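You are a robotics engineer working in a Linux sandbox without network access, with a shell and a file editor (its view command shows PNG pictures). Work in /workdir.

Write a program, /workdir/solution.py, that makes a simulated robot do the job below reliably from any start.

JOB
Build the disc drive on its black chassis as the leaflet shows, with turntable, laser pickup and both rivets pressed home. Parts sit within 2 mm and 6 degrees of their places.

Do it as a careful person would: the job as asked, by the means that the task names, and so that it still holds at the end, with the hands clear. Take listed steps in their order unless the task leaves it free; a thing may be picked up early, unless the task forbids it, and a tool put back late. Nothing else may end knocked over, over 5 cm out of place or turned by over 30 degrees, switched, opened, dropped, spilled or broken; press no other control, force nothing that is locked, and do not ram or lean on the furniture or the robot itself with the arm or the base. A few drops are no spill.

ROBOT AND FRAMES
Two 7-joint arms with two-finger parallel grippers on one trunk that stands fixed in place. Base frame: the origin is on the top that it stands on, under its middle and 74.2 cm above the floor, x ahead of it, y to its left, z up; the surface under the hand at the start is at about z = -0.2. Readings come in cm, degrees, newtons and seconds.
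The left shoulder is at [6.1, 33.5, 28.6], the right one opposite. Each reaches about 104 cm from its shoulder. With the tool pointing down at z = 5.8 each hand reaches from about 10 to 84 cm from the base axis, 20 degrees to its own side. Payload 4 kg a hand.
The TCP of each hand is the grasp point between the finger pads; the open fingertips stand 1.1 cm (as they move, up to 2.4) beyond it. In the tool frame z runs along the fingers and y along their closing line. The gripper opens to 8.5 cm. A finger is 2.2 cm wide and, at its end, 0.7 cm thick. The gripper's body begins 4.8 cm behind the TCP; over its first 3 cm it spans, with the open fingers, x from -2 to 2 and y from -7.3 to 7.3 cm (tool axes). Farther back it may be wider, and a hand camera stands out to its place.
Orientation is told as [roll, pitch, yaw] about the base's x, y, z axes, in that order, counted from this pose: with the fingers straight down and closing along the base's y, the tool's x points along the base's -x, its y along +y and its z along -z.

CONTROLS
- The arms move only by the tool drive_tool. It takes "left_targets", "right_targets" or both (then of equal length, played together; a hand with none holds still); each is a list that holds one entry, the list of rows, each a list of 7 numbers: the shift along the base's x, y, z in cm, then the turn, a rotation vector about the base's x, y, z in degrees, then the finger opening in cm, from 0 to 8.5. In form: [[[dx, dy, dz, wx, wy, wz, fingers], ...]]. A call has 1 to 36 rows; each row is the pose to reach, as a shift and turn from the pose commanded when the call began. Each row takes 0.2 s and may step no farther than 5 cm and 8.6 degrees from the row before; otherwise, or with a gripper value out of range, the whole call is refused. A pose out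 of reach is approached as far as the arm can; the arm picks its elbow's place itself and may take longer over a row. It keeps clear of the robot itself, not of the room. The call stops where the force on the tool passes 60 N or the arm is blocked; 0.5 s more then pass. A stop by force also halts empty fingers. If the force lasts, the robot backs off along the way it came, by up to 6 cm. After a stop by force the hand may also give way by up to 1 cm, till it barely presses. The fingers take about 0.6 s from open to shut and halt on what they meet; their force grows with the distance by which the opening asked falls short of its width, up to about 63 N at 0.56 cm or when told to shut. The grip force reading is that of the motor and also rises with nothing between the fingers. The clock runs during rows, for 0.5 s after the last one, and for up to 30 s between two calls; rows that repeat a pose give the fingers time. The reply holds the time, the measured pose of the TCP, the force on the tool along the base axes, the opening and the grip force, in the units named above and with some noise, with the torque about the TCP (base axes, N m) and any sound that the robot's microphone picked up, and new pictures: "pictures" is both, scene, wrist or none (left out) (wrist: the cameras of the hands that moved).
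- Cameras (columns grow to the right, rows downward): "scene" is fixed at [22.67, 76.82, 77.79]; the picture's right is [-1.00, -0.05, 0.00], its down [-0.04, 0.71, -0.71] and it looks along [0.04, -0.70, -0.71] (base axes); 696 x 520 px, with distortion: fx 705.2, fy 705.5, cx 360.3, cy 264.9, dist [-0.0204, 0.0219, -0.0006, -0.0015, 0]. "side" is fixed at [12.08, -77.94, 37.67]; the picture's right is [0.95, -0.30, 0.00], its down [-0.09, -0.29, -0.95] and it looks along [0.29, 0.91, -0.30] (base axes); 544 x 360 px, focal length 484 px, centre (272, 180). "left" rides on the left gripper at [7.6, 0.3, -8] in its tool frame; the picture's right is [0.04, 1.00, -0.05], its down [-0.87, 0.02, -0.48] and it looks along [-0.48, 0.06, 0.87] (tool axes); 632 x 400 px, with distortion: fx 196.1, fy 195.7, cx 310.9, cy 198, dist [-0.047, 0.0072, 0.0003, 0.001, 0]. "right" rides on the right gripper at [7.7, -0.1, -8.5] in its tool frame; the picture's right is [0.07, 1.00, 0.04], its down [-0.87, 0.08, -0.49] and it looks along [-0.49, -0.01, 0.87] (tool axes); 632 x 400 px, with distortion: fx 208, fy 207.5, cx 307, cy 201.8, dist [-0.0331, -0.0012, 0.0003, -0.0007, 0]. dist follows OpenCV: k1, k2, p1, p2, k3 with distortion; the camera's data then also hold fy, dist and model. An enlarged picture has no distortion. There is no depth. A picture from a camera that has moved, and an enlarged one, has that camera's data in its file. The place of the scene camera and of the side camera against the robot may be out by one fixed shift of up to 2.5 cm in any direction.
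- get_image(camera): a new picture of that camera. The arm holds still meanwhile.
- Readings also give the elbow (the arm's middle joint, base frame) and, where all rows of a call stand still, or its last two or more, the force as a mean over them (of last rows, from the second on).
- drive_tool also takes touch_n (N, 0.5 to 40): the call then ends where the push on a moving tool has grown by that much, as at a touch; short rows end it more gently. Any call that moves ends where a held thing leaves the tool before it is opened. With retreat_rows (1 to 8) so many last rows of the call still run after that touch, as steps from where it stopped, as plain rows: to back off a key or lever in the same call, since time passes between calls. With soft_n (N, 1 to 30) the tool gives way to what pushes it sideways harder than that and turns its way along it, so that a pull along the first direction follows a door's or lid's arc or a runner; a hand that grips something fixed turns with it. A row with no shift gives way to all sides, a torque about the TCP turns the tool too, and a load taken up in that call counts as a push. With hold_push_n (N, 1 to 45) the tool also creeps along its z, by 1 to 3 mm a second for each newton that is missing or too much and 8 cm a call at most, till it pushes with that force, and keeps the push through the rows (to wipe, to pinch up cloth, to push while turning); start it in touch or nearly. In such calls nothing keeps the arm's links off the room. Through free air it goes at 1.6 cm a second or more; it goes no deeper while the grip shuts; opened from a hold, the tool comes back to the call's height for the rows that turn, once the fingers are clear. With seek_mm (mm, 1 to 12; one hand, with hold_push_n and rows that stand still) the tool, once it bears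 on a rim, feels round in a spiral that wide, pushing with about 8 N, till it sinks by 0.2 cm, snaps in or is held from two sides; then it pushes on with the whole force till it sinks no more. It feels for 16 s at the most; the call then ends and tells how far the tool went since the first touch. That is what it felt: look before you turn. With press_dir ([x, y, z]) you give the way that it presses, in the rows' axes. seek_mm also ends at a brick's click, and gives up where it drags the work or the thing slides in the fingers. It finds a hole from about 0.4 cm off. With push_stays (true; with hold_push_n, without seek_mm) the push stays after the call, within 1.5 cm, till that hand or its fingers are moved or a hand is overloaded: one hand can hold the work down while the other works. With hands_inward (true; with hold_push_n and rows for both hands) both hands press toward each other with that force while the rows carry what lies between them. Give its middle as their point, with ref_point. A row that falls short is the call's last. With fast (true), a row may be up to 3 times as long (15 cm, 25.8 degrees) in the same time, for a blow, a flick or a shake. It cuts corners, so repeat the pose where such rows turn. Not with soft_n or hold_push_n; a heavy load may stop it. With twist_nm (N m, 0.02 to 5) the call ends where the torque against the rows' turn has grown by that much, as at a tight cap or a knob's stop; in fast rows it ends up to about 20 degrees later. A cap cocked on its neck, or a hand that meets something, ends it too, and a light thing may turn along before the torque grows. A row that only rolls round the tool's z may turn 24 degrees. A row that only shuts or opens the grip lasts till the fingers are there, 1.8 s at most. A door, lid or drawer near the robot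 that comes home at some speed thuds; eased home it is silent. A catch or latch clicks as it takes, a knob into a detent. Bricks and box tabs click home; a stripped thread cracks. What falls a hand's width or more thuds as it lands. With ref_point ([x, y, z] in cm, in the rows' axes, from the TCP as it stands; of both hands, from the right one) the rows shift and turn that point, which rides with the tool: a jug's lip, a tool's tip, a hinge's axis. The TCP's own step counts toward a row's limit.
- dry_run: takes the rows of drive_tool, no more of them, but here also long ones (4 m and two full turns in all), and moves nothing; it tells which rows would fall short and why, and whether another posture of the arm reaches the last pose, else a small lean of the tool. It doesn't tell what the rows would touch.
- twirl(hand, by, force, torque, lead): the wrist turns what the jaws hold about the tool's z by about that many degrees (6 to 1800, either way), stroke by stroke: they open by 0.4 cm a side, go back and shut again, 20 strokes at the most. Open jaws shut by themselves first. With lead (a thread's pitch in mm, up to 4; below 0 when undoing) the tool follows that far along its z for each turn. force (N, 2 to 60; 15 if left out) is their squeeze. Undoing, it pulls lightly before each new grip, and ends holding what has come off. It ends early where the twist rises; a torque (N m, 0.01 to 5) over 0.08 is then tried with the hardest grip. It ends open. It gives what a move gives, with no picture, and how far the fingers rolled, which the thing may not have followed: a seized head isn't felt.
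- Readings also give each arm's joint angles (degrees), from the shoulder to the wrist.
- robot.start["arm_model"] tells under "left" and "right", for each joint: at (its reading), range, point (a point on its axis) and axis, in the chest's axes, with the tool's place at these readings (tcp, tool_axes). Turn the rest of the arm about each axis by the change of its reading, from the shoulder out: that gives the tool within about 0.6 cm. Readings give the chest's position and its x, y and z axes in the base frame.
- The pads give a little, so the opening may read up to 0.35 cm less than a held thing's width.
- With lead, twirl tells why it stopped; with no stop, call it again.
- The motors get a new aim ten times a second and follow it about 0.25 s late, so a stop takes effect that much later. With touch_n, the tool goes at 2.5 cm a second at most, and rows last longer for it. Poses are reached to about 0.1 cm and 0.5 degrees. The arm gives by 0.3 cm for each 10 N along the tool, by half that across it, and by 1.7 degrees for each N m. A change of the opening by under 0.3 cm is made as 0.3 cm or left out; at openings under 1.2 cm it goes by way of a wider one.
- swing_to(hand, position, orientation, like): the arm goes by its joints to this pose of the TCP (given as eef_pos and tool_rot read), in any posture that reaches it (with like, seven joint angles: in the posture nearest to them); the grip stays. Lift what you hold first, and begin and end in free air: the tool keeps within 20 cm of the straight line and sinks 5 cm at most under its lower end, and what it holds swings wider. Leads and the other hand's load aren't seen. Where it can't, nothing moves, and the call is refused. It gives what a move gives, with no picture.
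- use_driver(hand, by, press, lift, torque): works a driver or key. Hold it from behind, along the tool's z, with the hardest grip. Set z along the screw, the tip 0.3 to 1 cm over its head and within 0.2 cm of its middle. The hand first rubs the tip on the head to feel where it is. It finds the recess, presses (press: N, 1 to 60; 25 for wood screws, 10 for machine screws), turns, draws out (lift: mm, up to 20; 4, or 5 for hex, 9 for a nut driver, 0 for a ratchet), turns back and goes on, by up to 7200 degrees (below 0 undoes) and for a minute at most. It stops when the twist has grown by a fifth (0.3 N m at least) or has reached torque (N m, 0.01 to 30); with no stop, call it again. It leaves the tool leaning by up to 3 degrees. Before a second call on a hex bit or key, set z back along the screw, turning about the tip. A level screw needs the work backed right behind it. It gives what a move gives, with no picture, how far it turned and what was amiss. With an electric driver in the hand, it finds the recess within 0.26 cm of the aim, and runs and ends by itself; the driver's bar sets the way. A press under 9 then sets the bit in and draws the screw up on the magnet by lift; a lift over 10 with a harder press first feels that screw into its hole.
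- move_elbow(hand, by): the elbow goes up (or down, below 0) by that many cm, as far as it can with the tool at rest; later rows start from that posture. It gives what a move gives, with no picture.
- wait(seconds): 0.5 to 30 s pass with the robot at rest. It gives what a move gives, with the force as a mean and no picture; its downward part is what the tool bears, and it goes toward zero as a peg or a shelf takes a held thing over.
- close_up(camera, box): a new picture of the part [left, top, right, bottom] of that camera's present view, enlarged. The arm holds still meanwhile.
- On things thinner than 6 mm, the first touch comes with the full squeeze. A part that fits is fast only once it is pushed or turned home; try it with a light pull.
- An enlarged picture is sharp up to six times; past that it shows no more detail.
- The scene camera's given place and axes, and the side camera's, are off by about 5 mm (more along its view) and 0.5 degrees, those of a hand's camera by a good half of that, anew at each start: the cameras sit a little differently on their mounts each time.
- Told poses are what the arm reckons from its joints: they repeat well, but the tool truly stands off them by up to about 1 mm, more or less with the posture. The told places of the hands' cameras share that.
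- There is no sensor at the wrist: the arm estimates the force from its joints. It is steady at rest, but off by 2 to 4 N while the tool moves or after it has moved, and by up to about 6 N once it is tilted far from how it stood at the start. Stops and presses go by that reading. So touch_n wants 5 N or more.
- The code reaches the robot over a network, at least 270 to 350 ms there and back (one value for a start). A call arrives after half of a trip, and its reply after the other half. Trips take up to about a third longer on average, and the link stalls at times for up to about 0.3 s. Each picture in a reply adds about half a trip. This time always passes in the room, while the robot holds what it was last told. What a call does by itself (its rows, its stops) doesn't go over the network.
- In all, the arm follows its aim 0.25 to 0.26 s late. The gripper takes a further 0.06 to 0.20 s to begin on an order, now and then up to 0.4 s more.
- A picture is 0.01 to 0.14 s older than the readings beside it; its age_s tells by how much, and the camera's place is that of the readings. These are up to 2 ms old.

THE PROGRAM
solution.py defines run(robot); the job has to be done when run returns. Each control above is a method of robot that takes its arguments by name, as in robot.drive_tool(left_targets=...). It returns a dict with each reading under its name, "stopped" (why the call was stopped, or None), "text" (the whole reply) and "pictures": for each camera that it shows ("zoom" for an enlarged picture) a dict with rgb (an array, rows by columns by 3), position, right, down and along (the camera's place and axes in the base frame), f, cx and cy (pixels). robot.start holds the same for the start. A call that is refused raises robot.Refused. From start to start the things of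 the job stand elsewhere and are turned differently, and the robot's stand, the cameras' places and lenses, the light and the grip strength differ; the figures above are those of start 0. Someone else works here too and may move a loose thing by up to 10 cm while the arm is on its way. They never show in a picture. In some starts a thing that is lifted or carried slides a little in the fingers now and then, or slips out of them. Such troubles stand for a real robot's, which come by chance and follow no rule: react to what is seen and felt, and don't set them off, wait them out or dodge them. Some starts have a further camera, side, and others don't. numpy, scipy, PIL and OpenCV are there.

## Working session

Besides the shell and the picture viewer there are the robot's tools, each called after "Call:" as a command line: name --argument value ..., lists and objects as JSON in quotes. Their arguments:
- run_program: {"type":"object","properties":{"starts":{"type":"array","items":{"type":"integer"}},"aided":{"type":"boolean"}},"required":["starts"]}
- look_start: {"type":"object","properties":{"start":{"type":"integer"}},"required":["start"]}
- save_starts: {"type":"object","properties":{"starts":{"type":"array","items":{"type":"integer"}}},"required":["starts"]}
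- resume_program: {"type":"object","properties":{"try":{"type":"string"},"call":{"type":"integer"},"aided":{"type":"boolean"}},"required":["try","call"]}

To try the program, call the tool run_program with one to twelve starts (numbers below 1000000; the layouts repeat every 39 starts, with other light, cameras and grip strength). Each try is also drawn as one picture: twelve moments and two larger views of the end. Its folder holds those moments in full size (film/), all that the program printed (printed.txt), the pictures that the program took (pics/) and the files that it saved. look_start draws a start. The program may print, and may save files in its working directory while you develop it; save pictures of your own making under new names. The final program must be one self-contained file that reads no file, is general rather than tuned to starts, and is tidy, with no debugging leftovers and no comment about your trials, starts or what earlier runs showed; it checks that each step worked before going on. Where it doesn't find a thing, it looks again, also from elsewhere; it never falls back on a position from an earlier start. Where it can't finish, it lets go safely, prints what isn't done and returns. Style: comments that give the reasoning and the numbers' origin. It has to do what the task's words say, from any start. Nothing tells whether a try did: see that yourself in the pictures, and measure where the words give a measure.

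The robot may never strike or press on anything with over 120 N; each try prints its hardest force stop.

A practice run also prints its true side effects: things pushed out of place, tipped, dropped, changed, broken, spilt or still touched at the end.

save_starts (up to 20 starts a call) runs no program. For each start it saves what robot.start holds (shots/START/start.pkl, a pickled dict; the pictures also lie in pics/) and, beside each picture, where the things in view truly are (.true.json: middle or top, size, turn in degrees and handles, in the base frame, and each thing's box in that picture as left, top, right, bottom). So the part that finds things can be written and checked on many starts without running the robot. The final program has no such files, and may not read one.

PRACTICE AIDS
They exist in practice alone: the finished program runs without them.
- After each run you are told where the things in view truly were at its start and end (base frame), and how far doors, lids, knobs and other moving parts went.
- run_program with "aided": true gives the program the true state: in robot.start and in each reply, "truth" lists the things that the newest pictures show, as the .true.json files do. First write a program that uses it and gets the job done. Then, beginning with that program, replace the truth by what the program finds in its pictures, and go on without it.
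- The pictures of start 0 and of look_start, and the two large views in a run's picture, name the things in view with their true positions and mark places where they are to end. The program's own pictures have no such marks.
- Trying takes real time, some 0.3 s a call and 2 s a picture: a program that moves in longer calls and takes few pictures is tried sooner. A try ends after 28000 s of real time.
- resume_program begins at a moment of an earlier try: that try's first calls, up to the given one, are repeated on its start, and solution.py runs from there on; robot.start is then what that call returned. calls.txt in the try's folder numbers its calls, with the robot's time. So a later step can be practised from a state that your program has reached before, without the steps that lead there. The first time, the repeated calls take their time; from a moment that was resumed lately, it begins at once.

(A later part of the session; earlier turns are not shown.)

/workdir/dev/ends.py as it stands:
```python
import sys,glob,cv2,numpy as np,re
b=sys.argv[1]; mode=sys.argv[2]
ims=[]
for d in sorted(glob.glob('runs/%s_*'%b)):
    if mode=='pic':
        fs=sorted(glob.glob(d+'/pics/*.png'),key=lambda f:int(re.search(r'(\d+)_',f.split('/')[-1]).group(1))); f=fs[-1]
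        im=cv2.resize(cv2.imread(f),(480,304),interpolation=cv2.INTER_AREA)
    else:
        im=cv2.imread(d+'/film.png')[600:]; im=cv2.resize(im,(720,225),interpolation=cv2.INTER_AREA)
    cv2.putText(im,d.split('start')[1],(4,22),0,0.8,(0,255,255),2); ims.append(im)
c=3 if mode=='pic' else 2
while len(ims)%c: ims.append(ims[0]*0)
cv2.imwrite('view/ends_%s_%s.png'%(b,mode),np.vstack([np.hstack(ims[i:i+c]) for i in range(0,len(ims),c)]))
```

View /workdir/view/m.png

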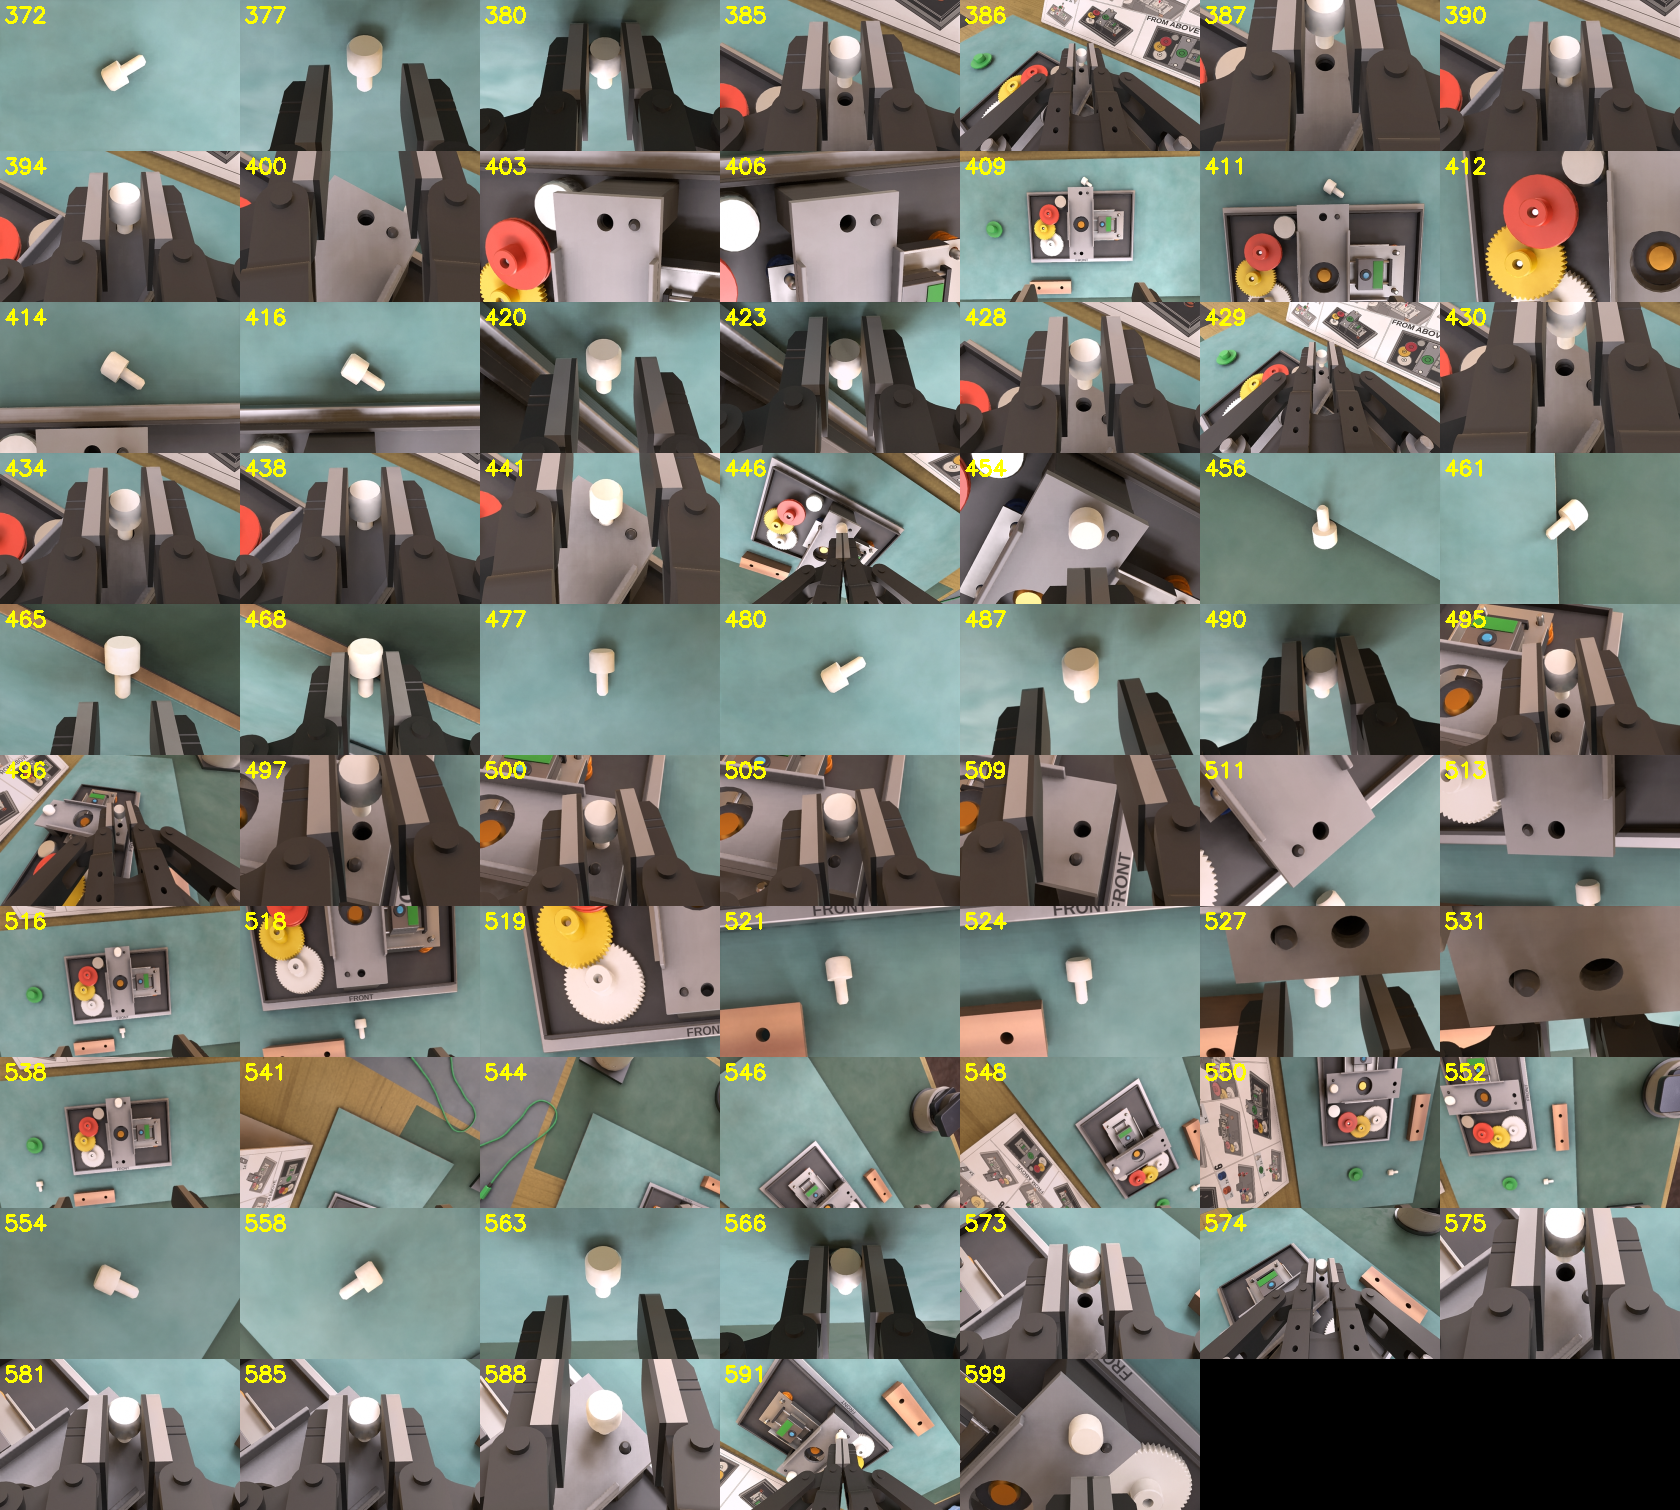

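View /workdir/view/ends_049_film.png

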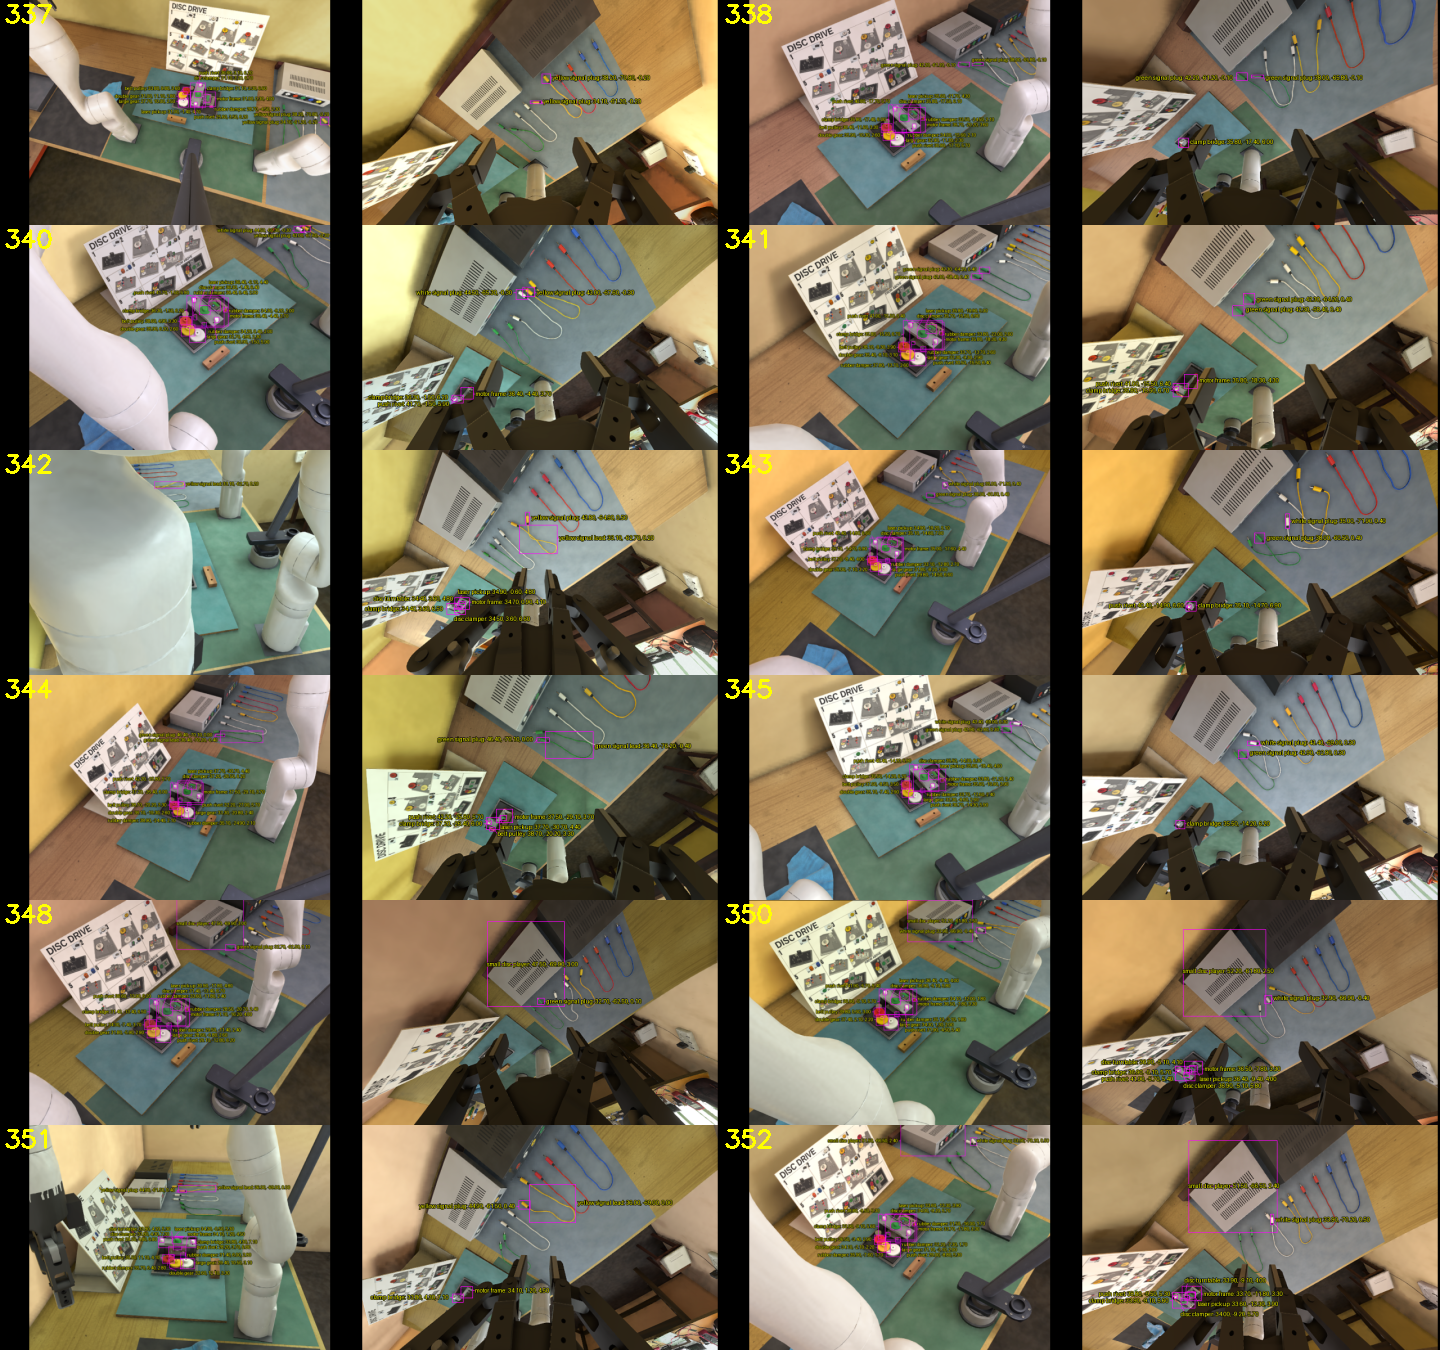

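Call:
run_program --starts '[353,355,358,359,360,363,364,368,369,370,371,372]'

```text
start 353: the program ran to its end; ended at 831 s after 486 calls; force stops 0; side effects: none; picture: runs/050_start353/film.png
truly, at the start (base frame, cm): rubber damper middle [31.1, 12.9, 0.0], turned -59.0 degrees; rubber damper middle [40.6, 8.2, 0.9], turned -88.0 degrees; rubber damper middle [27.1, 7.0, 0.9], turned 49.0 degrees; rubber damper middle [30.0, -4.0, 0.9], turned -77.0 degrees; motor frame middle [41.6, -38.9, 1.1], turned -36.0 degrees; large gear middle [48.9, 9.2, 1.1], turned 55.0 degrees; double gear middle [42.1, 1.3, 1.4], turned -15.0 degrees; belt pulley middle [36.1, -0.9, 1.3], turned 106.0 degrees; clamp bridge middle [24.7, -33.8, 0.7], turned -179.0 degrees; disc clamper middle [26.0, 0.7, 1.2], turned -61.0 degrees; laser pickup middle [30.1, -37.3, 0.9], turned -48.0 degrees; disc turntable middle [20.1, -21.7, 0.8], turned -52.0 degrees; push rivet middle [19.7, 3.3, 0.4], turned -26.0 degrees; push rivet middle [19.1, -9.4, -0.1], turned -37.0 degrees; disc drive leaflet middle [61.6, -17.9, 12.4], turned -94.0 degrees; drive chassis middle [35.8, -17.4, 3.2], turned -92.0 degrees
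truly, at the end (base frame, cm): rubber damper middle [33.8, -15.6, 2.1], turned -123.0 degrees; rubber damper middle [37.8, -15.7, 2.1], turned -83.0 degrees; rubber damper middle [33.5, -24.7, 2.1], turned 26.0 degrees; rubber damper middle [37.5, -24.8, 2.1], turned -78.0 degrees; motor frame middle [35.6, -20.2, 3.6], turned -92.0 degrees; large gear middle [32.6, -11.2, 2.3], turned 51.0 degrees; double gear middle [35.7, -10.1, 2.6], turned -25.0 degrees; belt pulley middle [38.2, -11.4, 3.3], turned 92.0 degrees; clamp bridge middle [35.8, -17.4, 6.1], turned -92.0 degrees; disc clamper middle [35.8, -17.4, 6.2], turned 0.0 degrees; laser pickup middle [35.6, -21.8, 4.4], turned -92.0 degrees; disc turntable middle [35.7, -17.5, 4.4], turned -106.0 degrees; push rivet middle [30.6, -17.3, 5.8], turned 67.0 degrees; push rivet middle [40.9, -17.6, 5.8], turned 79.0 degrees; green signal plug middle [37.2, -66.9, -0.2], turned 86.0 degrees; green signal plug middle [34.8, -62.9, -0.2], turned 122.0 degrees
Trying again: the double gear isn't where it was.
The drive is built.

start 355: the program ran to its end; ended at 835 s after 482 calls; force stops 0; side effects: none; picture: runs/050_start355/film.png
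truly, at the start (base frame, cm): rubber damper middle [15.5, 27.2, 0.0], turned 150.0 degrees; rubber damper middle [17.8, 17.6, 0.8], turned 46.0 degrees; rubber damper middle [27.1, 22.7, 0.8], turned -90.0 degrees; rubber damper middle [26.5, 16.2, 0.8], turned -124.0 degrees; motor frame middle [42.3, -19.3, 1.0], turned -86.0 degrees; large gear middle [38.7, 21.1, 1.1], turned 139.0 degrees; double gear middle [39.2, 15.2, 1.3], turned 78.0 degrees; belt pulley middle [32.5, 19.0, 1.2], turned 20.0 degrees; clamp bridge middle [22.0, -18.4, 0.7], turned 179.0 degrees; disc clamper middle [20.4, -2.5, 1.1], turned 26.0 degrees; laser pickup middle [33.1, -15.4, 0.9], turned 108.0 degrees; disc turntable middle [29.8, -21.6, 0.8], turned 174.0 degrees; push rivet middle [20.9, -10.8, 0.8], turned -127.0 degrees; push rivet middle [17.9, 22.1, 0.8], turned -18.0 degrees; disc drive leaflet middle [58.0, 2.1, 12.2], turned -87.0 degrees; drive chassis middle [32.5, -0.3, 3.0], turned -88.0 degrees
truly, at the end (base frame, cm): rubber damper middle [30.5, 1.4, 2.0], turned 100.0 degrees; rubber damper middle [34.3, 1.4, 2.0], turned -96.0 degrees; rubber damper middle [30.8, -7.3, 2.0], turned -87.0 degrees; rubber damper middle [34.5, -7.2, 2.0], turned -122.0 degrees; motor frame middle [32.5, -2.9, 3.5], turned -89.0 degrees; large gear middle [29.1, 5.4, 2.2], turned 141.0 degrees; double gear middle [32.0, 6.6, 2.4], turned 77.0 degrees; belt pulley middle [34.5, 5.6, 3.1], turned 23.0 degrees; clamp bridge middle [32.4, -0.3, 5.8], turned 92.0 degrees; disc clamper middle [32.5, -0.3, 5.9], turned 54.0 degrees; laser pickup middle [32.5, -4.4, 4.2], turned -88.0 degrees; disc turntable middle [32.4, -0.3, 4.2], turned 155.0 degrees; push rivet middle [37.3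, -0.2, 5.5], turned -105.0 degrees; push rivet middle [27.6, -0.4, 5.5], turned 154.0 degrees; yellow signal plug middle [41.6, -64.4, -0.1], turned 116.0 degrees; white signal plug middle [35.2, -58.9, -0.1], turned 95.0 degrees
Trying again: the double gear isn't where it was.
Trying again: the right hand found no way to its goal.
The drive is built.

start 358: the program ran to its end; ended at 860 s after 460 calls; force stops 0; side effects: none; picture: runs/050_start358/film.png
truly, at the start (base frame, cm): rubber damper middle [31.9, 32.7, 1.6], turned -25.0 degrees; rubber damper middle [25.5, -4.1, 1.6], turned 94.0 degrees; rubber damper middle [20.4, 5.3, 1.6], turned 175.0 degrees; rubber damper middle [46.2, 26.2, 1.6], turned 122.0 degrees; motor frame middle [41.4, -17.5, 1.8], turned 149.0 degrees; large gear middle [44.6, 31.4, 1.9], turned -93.0 degrees; double gear middle [48.4, 18.1, 2.1], turned 14.0 degrees; belt pulley middle [38.4, 27.0, 2.0], turned -158.0 degrees; clamp bridge middle [22.6, -18.1, 1.4], turned -90.0 degrees; disc clamper middle [25.1, -25.6, 1.9], turned -35.0 degrees; laser pickup middle [33.9, -12.2, 1.6], turned 92.0 degrees; disc turntable middle [18.5, -26.1, 1.5], turned 124.0 degrees; push rivet middle [33.6, 18.5, 1.5], turned -26.0 degrees; push rivet middle [26.6, 9.1, 1.5], turned -84.0 degrees; polishing cloth middle [29.8, 57.1, 1.4], its own corners [[27.3, 68.9, 0.0], [30.7, 60.2, 0.0], [41.7, 46.0, 0.0], [22.0, 53.1, 0.0]], 35% lying open; drive chassis middle [36.2, 2.3, 4.0], turned -96.0 degrees
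truly, at the end (base frame, cm): rubber damper middle [34.3, 4.3, 2.9], turned -61.0 degrees; rubber damper middle [38.5, 3.9, 2.9], turned 109.0 degrees; rubber damper middle [37.5, -5.7, 2.9], turned 180.0 degrees; rubber damper middle [33.3, -5.2, 2.9], turned 172.0 degrees; motor frame middle [35.9, -0.7, 4.5], turned -95.0 degrees; large gear middle [33.3, 9.1, 3.1], turned -92.0 degrees; double gear middle [36.6, 10.0, 3.4], turned 17.0 degrees; belt pulley middle [39.2, 8.5, 4.2], turned -160.0 degrees; clamp bridge middle [36.2, 2.2, 7.1], turned -96.0 degrees; disc clamper middle [36.2, 2.2, 7.3], turned -12.0 degrees; laser pickup middle [35.7, -2.4, 5.3], turned -96.0 degrees; disc turntable middle [36.1, 2.2, 5.3], turned 100.0 degrees; push rivet middle [30.7, 2.8, 6.8], turned -64.0 degrees; push rivet middle [41.6, 1.7, 6.9], turned -153.0 degrees; yellow signal plug middle [38.1, -64.5, 0.5], turned 136.0 degrees; white signal plug middle [31.4, -60.0, 0.5], turned 32.0 degrees
Trying again: the rear orange damper isn't where it was.
The drive is built.

start 359: the program ran to its end; ended at 864 s after 464 calls; force stops 0; side effects: none; picture: runs/050_start359/film.png
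truly, at the start (base frame, cm): rubber damper middle [30.4, 26.1, 1.2], turned -9.0 degrees; rubber damper middle [23.6, 25.9, 1.2], turned 155.0 degrees; rubber damper middle [19.7, 26.1, 1.2], turned -20.0 degrees; rubber damper middle [27.6, 22.4, 1.2], turned 12.0 degrees; motor frame middle [46.1, -19.8, 1.4], turned 117.0 degrees; large gear middle [28.4, 13.3, 1.4], turned 126.0 degrees; double gear middle [22.7, -9.0, 1.7], turned -159.0 degrees; belt pulley middle [38.5, 15.2, 1.6], turned -151.0 degrees; clamp bridge middle [27.3, -22.2, 1.0], turned -172.0 degrees; disc clamper middle [45.8, 5.8, 1.5], turned 68.0 degrees; laser pickup middle [33.9, -20.6, 1.2], turned -169.0 degrees; disc turntable middle [36.5, -32.7, 0.8], turned 128.0 degrees; push rivet middle [46.2, 28.7, 1.1], turned -29.0 degrees; push rivet middle [15.5, 21.6, 0.2], turned 147.0 degrees; drive chassis middle [35.7, -1.7, 3.5], turned -85.0 degrees; teal job board middle [34.7, -1.8, 0.8], turned -85.0 degrees
truly, at the end (base frame, cm): rubber damper middle [37.6, 0.3, 2.4], turned 62.0 degrees; rubber damper middle [33.5, -0.1, 2.4], turned 128.0 degrees; rubber damper middle [34.4, -9.5, 2.4], turned -14.0 degrees; rubber damper middle [38.5, -9.2, 2.4], turned 12.0 degrees; motor frame middle [36.0, -4.6, 4.1], turned -85.0 degrees; large gear middle [31.6, 4.4, 2.7], turned 128.0 degrees; double gear middle [34.7, 5.9, 2.9], turned -153.0 degrees; belt pulley middle [37.6, 4.9, 3.7], turned -171.0 degrees; clamp bridge middle [35.8, -1.7, 6.6], turned -85.0 degrees; disc clamper middle [35.8, -1.7, 6.8], turned 55.0 degrees; laser pickup middle [36.1, -6.3, 4.8], turned -84.0 degrees; disc turntable middle [35.7, -1.7, 4.9], turned 65.0 degrees; push rivet middle [41.1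, -1.2, 6.3], turned -159.0 degrees; push rivet middle [30.4, -2.2, 6.3], turned -153.0 degrees; yellow signal lead middle [34.6, -64.9, -0.2]; white signal plug middle [43.2, -59.8, 0.1], turned 65.0 degrees
The drive is built.

start 360: the program ran to its end; ended at 931 s after 502 calls; force stops 0; side effects: none; picture: runs/050_start360/film.png
truly, at the start (base frame, cm): rubber damper middle [27.8, 17.5, 1.3], turned -167.0 degrees; rubber damper middle [17.8, 11.6, 0.3], turned 72.0 degrees; rubber damper middle [17.3, 19.5, 0.3], turned -18.0 degrees; rubber damper middle [26.4, 24.5, 1.3], turned -150.0 degrees; motor frame middle [44.5, -19.6, 1.5], turned 74.0 degrees; large gear middle [39.5, 30.0, 1.1], turned 122.0 degrees; double gear middle [31.9, 21.6, 1.8], turned -86.0 degrees; belt pulley middle [46.7, 14.5, 1.7], turned -85.0 degrees; clamp bridge middle [27.2, -20.5, 1.1], turned 175.0 degrees; disc clamper middle [22.8, 13.7, 1.6], turned 6.0 degrees; laser pickup middle [21.4, -33.1, 0.8], turned -10.0 degrees; disc turntable middle [38.2, -26.6, 1.2], turned -180.0 degrees; push rivet middle [25.1, 1.5, 1.2], turned 21.0 degrees; push rivet middle [20.2, -24.1, 0.3], turned -112.0 degrees; drive chassis middle [35.9, -1.3, 3.6], turned -85.0 degrees; teal job board middle [34.9, -1.3, 1.0], turned -85.0 degrees
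truly, at the end (base frame, cm): rubber damper middle [37.8, 0.7, 2.5], turned -97.0 degrees; rubber damper middle [33.8, 0.4, 2.5], turned 92.0 degrees; rubber damper middle [34.6, -8.8, 2.5], turned -8.0 degrees; rubber damper middle [38.6, -8.5, 2.5], turned -146.0 degrees; motor frame middle [36.2, -4.1, 4.1], turned -85.0 degrees; large gear middle [32.0, 4.7, 2.7], turned 86.0 degrees; double gear middle [35.0, 6.1, 3.0], turned -82.0 degrees; belt pulley middle [37.7, 5.1, 3.7], turned -91.0 degrees; clamp bridge middle [36.0, -1.2, 6.5], turned 95.0 degrees; disc clamper middle [36.0, -1.3, 6.7], turned -69.0 degrees; laser pickup middle [36.3, -5.7, 4.8], turned -85.0 degrees; disc turntable middle [36.0, -1.3, 4.8], turned -153.0 degrees; push rivet middle [41.2, -0.8, 6.2], turned -142.0 degrees; push rivet middle [30.7, -1.7, 6.2], turned 159.0 degrees; yellow signal lead middle [32.7, -69.1, -0.1]; yellow signal plug middle [46.7, -62.5, 0.2], turned 96.0 degrees
Trying again: the large gear isn't where it was.
The drive is built.

start 363: the program ran to its end; ended at 989 s after 519 calls; force stops 0; side effects: none; picture: runs/050_start363/film.png
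truly, at the start (base frame, cm): rubber damper middle [22.3, 15.7, 0.7], turned 28.0 degrees; rubber damper middle [36.0, 26.4, -0.2], turned -117.0 degrees; rubber damper middle [29.2, 12.1, 0.7], turned 82.0 degrees; rubber damper middle [16.5, 21.9, -0.2], turned 53.0 degrees; motor frame middle [47.0, -21.0, 0.9], turned -76.0 degrees; large gear middle [41.6, 25.4, 0.9], turned -92.0 degrees; double gear middle [36.9, 16.6, 1.2], turned 96.0 degrees; belt pulley middle [22.4, -6.8, 1.1], turned 3.0 degrees; clamp bridge middle [27.9, -24.5, 0.5], turned -164.0 degrees; disc clamper middle [33.1, 19.5, 1.0], turned -5.0 degrees; laser pickup middle [33.7, -34.5, -0.2], turned 22.0 degrees; disc turntable middle [23.6, -11.2, 0.6], turned -68.0 degrees; push rivet middle [25.2, 1.5, 0.6], turned 58.0 degrees; push rivet middle [23.2, 22.9, 0.6], turned -178.0 degrees; drive chassis middle [35.8, -3.3, 2.9], turned -84.0 degrees; teal job board middle [34.8, -3.4, 0.4], turned -84.0 degrees
truly, at the end (base frame, cm): rubber damper middle [37.6, -1.4, 1.9], turned 106.0 degrees; rubber damper middle [33.6, -1.8, 1.9], turned 134.0 degrees; rubber damper middle [38.6, -10.4, 1.9], turned 81.0 degrees; rubber damper middle [34.7, -10.7, 1.9], turned 15.0 degrees; motor frame middle [36.1, -6.0, 3.4], turned -84.0 degrees; large gear middle [31.9, 2.4, 2.1], turned -92.0 degrees; double gear middle [34.7, 3.9, 2.3], turned 87.0 degrees; belt pulley middle [37.4, 3.0, 3.1], turned 30.0 degrees; clamp bridge middle [35.8, -3.3, 5.8], turned -84.0 degrees; disc clamper middle [35.8, -3.3, 6.0], turned -10.0 degrees; laser pickup middle [36.3, -7.6, 4.1], turned -84.0 degrees; disc turntable middle [35.8, -3.3, 4.2], turned -80.0 degrees; push rivet middle [40.9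, -2.8, 5.5], turned 111.0 degrees; push rivet middle [30.7, -3.9, 5.5], turned 114.0 degrees; white signal lead middle [38.3, -62.0, -0.7]; yellow signal plug middle [44.8, -69.9, -0.4], turned 61.0 degrees
Trying again: the disc clamper isn't where it was.
The drive is built.

start 364: the program ran to its end; ended at 998 s after 531 calls; force stops 0; side effects: none; picture: runs/050_start364/film.png
truly, at the start (base frame, cm): rubber damper middle [24.9, 9.0, 1.5], turned 37.0 degrees; rubber damper middle [24.2, 20.6, 0.6], turned -174.0 degrees; rubber damper middle [48.8, 22.5, 0.6], turned -121.0 degrees; rubber damper middle [44.1, 22.5, 0.6], turned 11.0 degrees; motor frame middle [38.8, -27.4, 1.7], turned -104.0 degrees; large gear middle [18.6, 22.0, 0.9], turned 107.0 degrees; double gear middle [44.7, 0.8, 1.9], turned 159.0 degrees; belt pulley middle [31.0, 9.9, 1.8], turned 170.0 degrees; clamp bridge middle [23.7, -27.8, 1.3], turned -179.0 degrees; disc clamper middle [29.7, -26.6, 1.7], turned 96.0 degrees; laser pickup middle [17.7, -37.8, 0.6], turned 156.0 degrees; disc turntable middle [16.7, -8.5, 0.6], turned -24.0 degrees; push rivet middle [16.8, -19.1, 0.6], turned -26.0 degrees; push rivet middle [21.6, 5.9, 1.4], turned -111.0 degrees; disc drive leaflet middle [60.0, -8.3, 13.7], turned -90.0 degrees; drive chassis middle [33.8, -8.4, 3.6], turned -90.0 degrees
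truly, at the end (base frame, cm): rubber damper middle [35.8, -6.6, 2.6], turned 66.0 degrees; rubber damper middle [32.0, -6.6, 2.6], turned 62.0 degrees; rubber damper middle [31.9, -15.2, 2.6], turned -121.0 degrees; rubber damper middle [35.7, -15.3, 2.6], turned -38.0 degrees; motor frame middle [33.8, -10.9, 4.1], turned -91.0 degrees; large gear middle [30.7, -2.5, 2.8], turned 116.0 degrees; double gear middle [33.6, -1.3, 3.1], turned 159.0 degrees; belt pulley middle [36.1, -2.5, 3.8], turned 170.0 degrees; clamp bridge middle [33.9, -8.3, 6.4], turned -90.0 degrees; disc clamper middle [33.9, -8.4, 6.5], turned 35.0 degrees; laser pickup middle [33.8, -12.4, 4.8], turned -91.0 degrees; disc turntable middle [33.9, -8.3, 4.8], turned -26.0 degrees; push rivet middle [29.0, -8.3, 6.1], turned -166.0 degrees; push rivet middle [38.7, -8.3, 6.1], turned 107.0 degrees; white signal plug middle [38.4, -63.4, 0.5], turned 50.0 degrees; white signal plug middle [41.8, -65.0, 0.5], turned 102.0 degrees
Trying again: the front rivet didn't stay in its seat.
Trying again: the front rivet isn't where it was.
The drive is built.

start 368: the program ran to its end; ended at 1017 s after 535 calls; force stops 0; side effects: none; picture: runs/050_start368/film.png
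truly, at the start (base frame, cm): rubber damper middle [22.5, 9.1, 1.0], turned -56.0 degrees; rubber damper middle [19.8, 5.0, 1.0], turned 58.0 degrees; rubber damper middle [32.2, 5.5, 1.0], turned -172.0 degrees; rubber damper middle [32.8, 22.3, 0.2], turned 177.0 degrees; motor frame middle [39.7, -30.4, 1.2], turned 159.0 degrees; large gear middle [42.5, 19.5, 1.3], turned 133.0 degrees; double gear middle [36.5, 14.5, 1.5], turned 64.0 degrees; belt pulley middle [45.4, 7.8, 1.4], turned -74.0 degrees; clamp bridge middle [21.3, -30.5, 0.9], turned -2.0 degrees; disc clamper middle [29.5, -33.7, 1.3], turned -77.0 degrees; laser pickup middle [28.2, -25.9, 1.0], turned 92.0 degrees; disc turntable middle [35.5, -41.3, 0.8], turned 145.0 degrees; push rivet middle [17.0, -5.2, 0.4], turned -170.0 degrees; push rivet middle [19.9, -14.8, 1.0], turned 83.0 degrees; disc drive leaflet middle [60.2, -10.2, 12.0], turned -91.0 degrees; drive chassis middle [33.7, -10.2, 3.4], turned -93.0 degrees
truly, at the end (base frame, cm): rubber damper middle [31.7, -8.2, 2.3], turned -90.0 degrees; rubber damper middle [35.9, -8.5, 2.3], turned 26.0 degrees; rubber damper middle [35.4, -18.1, 2.3], turned -172.0 degrees; rubber damper middle [31.2, -17.9, 2.3], turned -33.0 degrees; motor frame middle [33.5, -13.2, 4.0], turned -93.0 degrees; large gear middle [30.5, -3.6, 2.5], turned 135.0 degrees; double gear middle [33.8, -2.5, 2.8], turned 68.0 degrees; belt pulley middle [36.5, -3.9, 3.6], turned -54.0 degrees; clamp bridge middle [33.7, -10.3, 6.5], turned 87.0 degrees; disc clamper middle [33.7, -10.2, 6.7], turned -119.0 degrees; laser pickup middle [33.5, -14.8, 4.7], turned -93.0 degrees; disc turntable middle [33.7, -10.2, 4.8], turned -151.0 degrees; push rivet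 middle [28.3, -10.0, 6.2], turned -156.0 degrees; push rivet middle [39.2, -10.5, 6.2], turned 65.0 degrees; small disc player middle [52.9, -65.8, 2.7], turned -93.0 degrees; white signal plug middle [39.8, -68.9, -0.1], turned 96.0 degrees
The drive is built.

start 369: the program ran to its end; ended at 857 s after 482 calls; force stops 0; side effects: none; picture: runs/050_start369/film.png
truly, at the start (base frame, cm): rubber damper middle [37.0, 28.9, 0.3], turned 143.0 degrees; rubber damper middle [18.3, 6.0, 0.3], turned -72.0 degrees; rubber damper middle [25.0, 16.5, 1.2], turned 129.0 degrees; rubber damper middle [30.4, 28.6, 0.3], turned -86.0 degrees; motor frame middle [44.4, -19.6, 1.4], turned 29.0 degrees; large gear middle [44.2, 29.9, 1.0], turned -174.0 degrees; double gear middle [37.7, 22.7, 1.7], turned -127.0 degrees; belt pulley middle [45.9, 17.7, 1.6], turned -111.0 degrees; clamp bridge middle [27.4, -23.5, 1.1], turned -177.0 degrees; disc clamper middle [21.8, -12.6, 1.5], turned 13.0 degrees; laser pickup middle [24.9, -4.5, 1.2], turned -23.0 degrees; disc turntable middle [37.1, -25.2, 1.2], turned 106.0 degrees; push rivet middle [18.2, 11.2, 0.3], turned 96.0 degrees; push rivet middle [27.1, 27.9, 0.3], turned -49.0 degrees; drive chassis middle [36.2, -1.9, 3.5], turned -84.0 degrees; teal job board middle [35.2, -2.0, 0.9], turned -84.0 degrees
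truly, at the end (base frame, cm): rubber damper middle [34.1, -0.3, 2.4], turned -143.0 degrees; rubber damper middle [38.0, 0.1, 2.4], turned -41.0 degrees; rubber damper middle [38.9, -9.0, 2.4], turned 136.0 degrees; rubber damper middle [35.0, -9.4, 2.4], turned -86.0 degrees; motor frame middle [36.5, -4.7, 4.0], turned -84.0 degrees; large gear middle [32.3, 3.9, 2.6], turned 177.0 degrees; double gear middle [35.2, 5.3, 2.9], turned -126.0 degrees; belt pulley middle [37.8, 4.4, 3.6], turned -118.0 degrees; clamp bridge middle [36.2, -1.9, 6.4], turned 96.0 degrees; disc clamper middle [36.3, -1.9, 6.6], turned 42.0 degrees; laser pickup middle [36.6, -6.2, 4.7], turned -85.0 degrees; disc turntable middle [36.2, -1.9, 4.7], turned 85.0 degrees; push rivet middle [41.3, -1.4, 6.1], turned 141.0 degrees; push rivet middle [31.1, -2.4, 6.1], turned 132.0 degrees; yellow signal lead middle [34.3, -62.1, 0.0]; yellow signal plug middle [45.6, -64.3, 0.2], turned 52.0 degrees
Trying again: the front blue damper isn't where it was.
The drive is built.

start 370: the program ran to its end; ended at 886 s after 492 calls; force stops 0; side effects: none; picture: runs/050_start370/film.png
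truly, at the start (base frame, cm): rubber damper middle [32.7, 2.8, 1.1], turned -10.0 degrees; rubber damper middle [29.3, 16.6, 0.3], turned -53.0 degrees; rubber damper middle [37.7, 16.6, 0.3], turned 22.0 degrees; rubber damper middle [22.7, 9.4, 1.1], turned -165.0 degrees; motor frame middle [41.4, -32.1, 1.3], turned 24.0 degrees; large gear middle [38.6, 10.8, 1.4], turned 103.0 degrees; double gear middle [45.9, -17.8, 1.6], turned -13.0 degrees; belt pulley middle [42.8, 0.1, 1.5], turned -98.0 degrees; clamp bridge middle [24.1, -33.4, 1.0], turned 3.0 degrees; disc clamper middle [21.1, -18.8, 1.4], turned 131.0 degrees; laser pickup middle [32.7, -29.6, 1.2], turned -62.0 degrees; disc turntable middle [28.5, -42.7, 0.7], turned 159.0 degrees; push rivet middle [18.4, -12.6, 0.2], turned -71.0 degrees; push rivet middle [16.5, 1.9, 0.2], turned 89.0 degrees; drive chassis middle [34.8, -13.7, 3.4], turned -91.0 degrees; teal job board middle [33.8, -13.7, 0.9], turned -91.0 degrees
truly, at the end (base frame, cm): rubber damper middle [36.7, -12.0, 2.3], turned 12.0 degrees; rubber damper middle [32.9, -12.0, 2.3], turned -97.0 degrees; rubber damper middle [32.8, -20.8, 2.3], turned 11.0 degrees; rubber damper middle [36.7, -20.9, 2.3], turned -126.0 degrees; motor frame middle [34.8, -16.5, 3.8], turned -91.0 degrees; large gear middle [31.6, -7.7, 2.5], turned 104.0 degrees; double gear middle [34.5, -6.6, 2.8], turned -20.0 degrees; belt pulley middle [37.0, -7.7, 3.5], turned -104.0 degrees; clamp bridge middle [34.8, -13.7, 6.2], turned 90.0 degrees; disc clamper middle [34.8, -13.7, 6.4], turned 127.0 degrees; laser pickup middle [34.7, -18.0, 4.5], turned -91.0 degrees; disc turntable middle [34.8, -13.8, 4.6], turned -134.0 degrees; push rivet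 middle [39.8, -13.8, 5.9], turned 74.0 degrees; push rivet middle [29.7, -13.7, 5.9], turned -29.0 degrees; white signal plug middle [38.1, -66.9, 0.2], turned 78.0 degrees; green signal plug middle [42.6, -65.2, 0.2], turned 82.0 degrees
Trying again: the rear orange damper isn't where it was.
Trying again: the motor frame didn't come up with the fingers.
Trying again: the left hand stopped on its way: stopped in row 6 (left hand): the held thing left the tool; the commanded pose is now the measured one.
The drive is built.

start 371: the program ran to its end; ended at 772 s after 438 calls; force stops 0; side effects: none; picture: runs/050_start371/film.png
truly, at the start (base frame, cm): rubber damper middle [30.6, 30.8, 0.6], turned 82.0 degrees; rubber damper middle [25.0, 18.9, 0.6], turned 127.0 degrees; rubber damper middle [27.2, 31.3, 0.6], turned 91.0 degrees; rubber damper middle [44.8, 27.8, 0.6], turned 157.0 degrees; motor frame middle [41.1, -17.4, 0.8], turned -88.0 degrees; large gear middle [48.6, 31.5, 0.9], turned -8.0 degrees; double gear middle [39.5, 22.2, 1.1], turned 79.0 degrees; belt pulley middle [47.9, 8.4, 1.0], turned -53.0 degrees; clamp bridge middle [21.0, -16.4, 0.5], turned 66.0 degrees; disc clamper middle [18.7, -26.3, 0.1], turned 99.0 degrees; laser pickup middle [33.2, -12.2, 0.7], turned 53.0 degrees; disc turntable middle [37.0, -26.9, -0.3], turned -61.0 degrees; push rivet middle [28.5, 18.0, 0.6], turned -24.0 degrees; push rivet middle [22.0, 5.8, 0.6], turned -85.0 degrees; drive chassis middle [34.8, 3.9, 3.0], turned -91.0 degrees; teal job board middle [33.8, 3.9, 0.3], turned -91.0 degrees
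truly, at the end (base frame, cm): rubber damper middle [32.9, 5.7, 1.8], turned 37.0 degrees; rubber damper middle [36.8, 5.6, 1.8], turned -163.0 degrees; rubber damper middle [32.6, -3.6, 1.8], turned 102.0 degrees; rubber damper middle [36.6, -3.6, 1.8], turned 99.0 degrees; motor frame middle [34.7, 1.0, 3.5], turned -92.0 degrees; large gear middle [31.5, 10.2, 2.1], turned -2.0 degrees; double gear middle [34.7, 11.3, 2.4], turned 63.0 degrees; belt pulley middle [37.2, 10.0, 3.1], turned -63.0 degrees; clamp bridge middle [34.8, 3.8, 5.9], turned 89.0 degrees; disc clamper middle [34.8, 3.8, 6.1], turned 110.0 degrees; laser pickup middle [34.6, -0.6, 4.2], turned -92.0 degrees; disc turntable middle [34.8, 3.8, 4.2], turned -21.0 degrees; push rivet middle [29.5, 4.0, 5.6], turned -126.0 degrees; push rivet middle [40.0, 3.7, 5.6], turned -123.0 degrees; yellow signal plug middle [39.4, -68.2, -0.4], turned 90.0 degrees; yellow signal plug middle [42.7, -68.0, -0.4], turned 52.0 degrees
The drive is built.

start 372: the program ran to its end; ended at 785 s after 423 calls; force stops 0; side effects: none; picture: runs/050_start372/film.png
truly, at the start (base frame, cm): rubber damper middle [21.2, 26.2, 0.9], turned 5.0 degrees; rubber damper middle [44.8, 28.4, 0.9], turned -92.0 degrees; rubber damper middle [21.5, 14.0, 0.9], turned 133.0 degrees; rubber damper middle [17.9, 20.4, 0.9], turned -68.0 degrees; motor frame middle [42.6, -22.3, 1.1], turned -170.0 degrees; large gear middle [35.7, 25.8, 1.2], turned -119.0 degrees; double gear middle [33.6, 14.8, 1.5], turned 121.0 degrees; belt pulley middle [41.7, 17.9, 1.4], turned 21.0 degrees; clamp bridge middle [27.3, -24.7, 0.8], turned 176.0 degrees; disc clamper middle [24.1, -10.0, 1.3],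 turned -90.0 degrees; laser pickup middle [33.6, -23.8, 0.9], turned -161.0 degrees; disc turntable middle [36.8, -32.6, 0.9], turned 12.0 degrees; push rivet middle [22.1, -6.9, 0.9], turned -62.0 degrees; push rivet middle [16.6, 17.1, 0.9], turned 58.0 degrees; disc drive leaflet middle [62.3, 2.2, 13.4], turned -83.0 degrees; drive chassis middle [35.9, -2.7, 3.4], turned -84.0 degrees
truly, at the end (base frame, cm): rubber damper middle [33.5, -1.1, 2.2], turned 62.0 degrees; rubber damper middle [37.9, -0.5, 2.2], turned -116.0 degrees; rubber damper middle [38.9, -10.4, 2.2], turned 131.0 degrees; rubber damper middle [34.7, -10.9, 2.2], turned -79.0 degrees; motor frame middle [36.3, -5.8, 4.0], turned -84.0 degrees; large gear middle [31.5, 3.5, 2.5], turned -147.0 degrees; double gear middle [34.7, 5.1, 2.8], turned 117.0 degrees; belt pulley middle [37.6, 4.2, 3.6], turned 29.0 degrees; clamp bridge middle [35.9, -2.8, 6.6], turned 96.0 degrees; disc clamper middle [35.8, -2.8, 6.8], turned -96.0 degrees; laser pickup middle [36.5, -7.5, 4.7], turned -84.0 degrees; disc turntable middle [36.0, -2.8, 4.8], turned 30.0 degrees; push rivet middle [41.5, -2.1, 6.3], turned -121.0 degrees; push rivet middle [30.3, -3.4, 6.4], turned 107.0 degrees; yellow signal lead middle [36.5, -68.5, -0.6]; yellow signal plug middle [46.3, -68.3, -0.2], turned 67.0 degrees
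The drive is built.
```

```bash
cd /workdir && cmp solution.py dev/final_f.py && echo same && python3 dev/ends.py 050 film && ls -la view/ends_050_film.png && wc -l solution.py
```

```text
same
-rw-r--r-- 1 agent agent 2800082 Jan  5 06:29 view/ends_050_film.png
2096 solution.py
```

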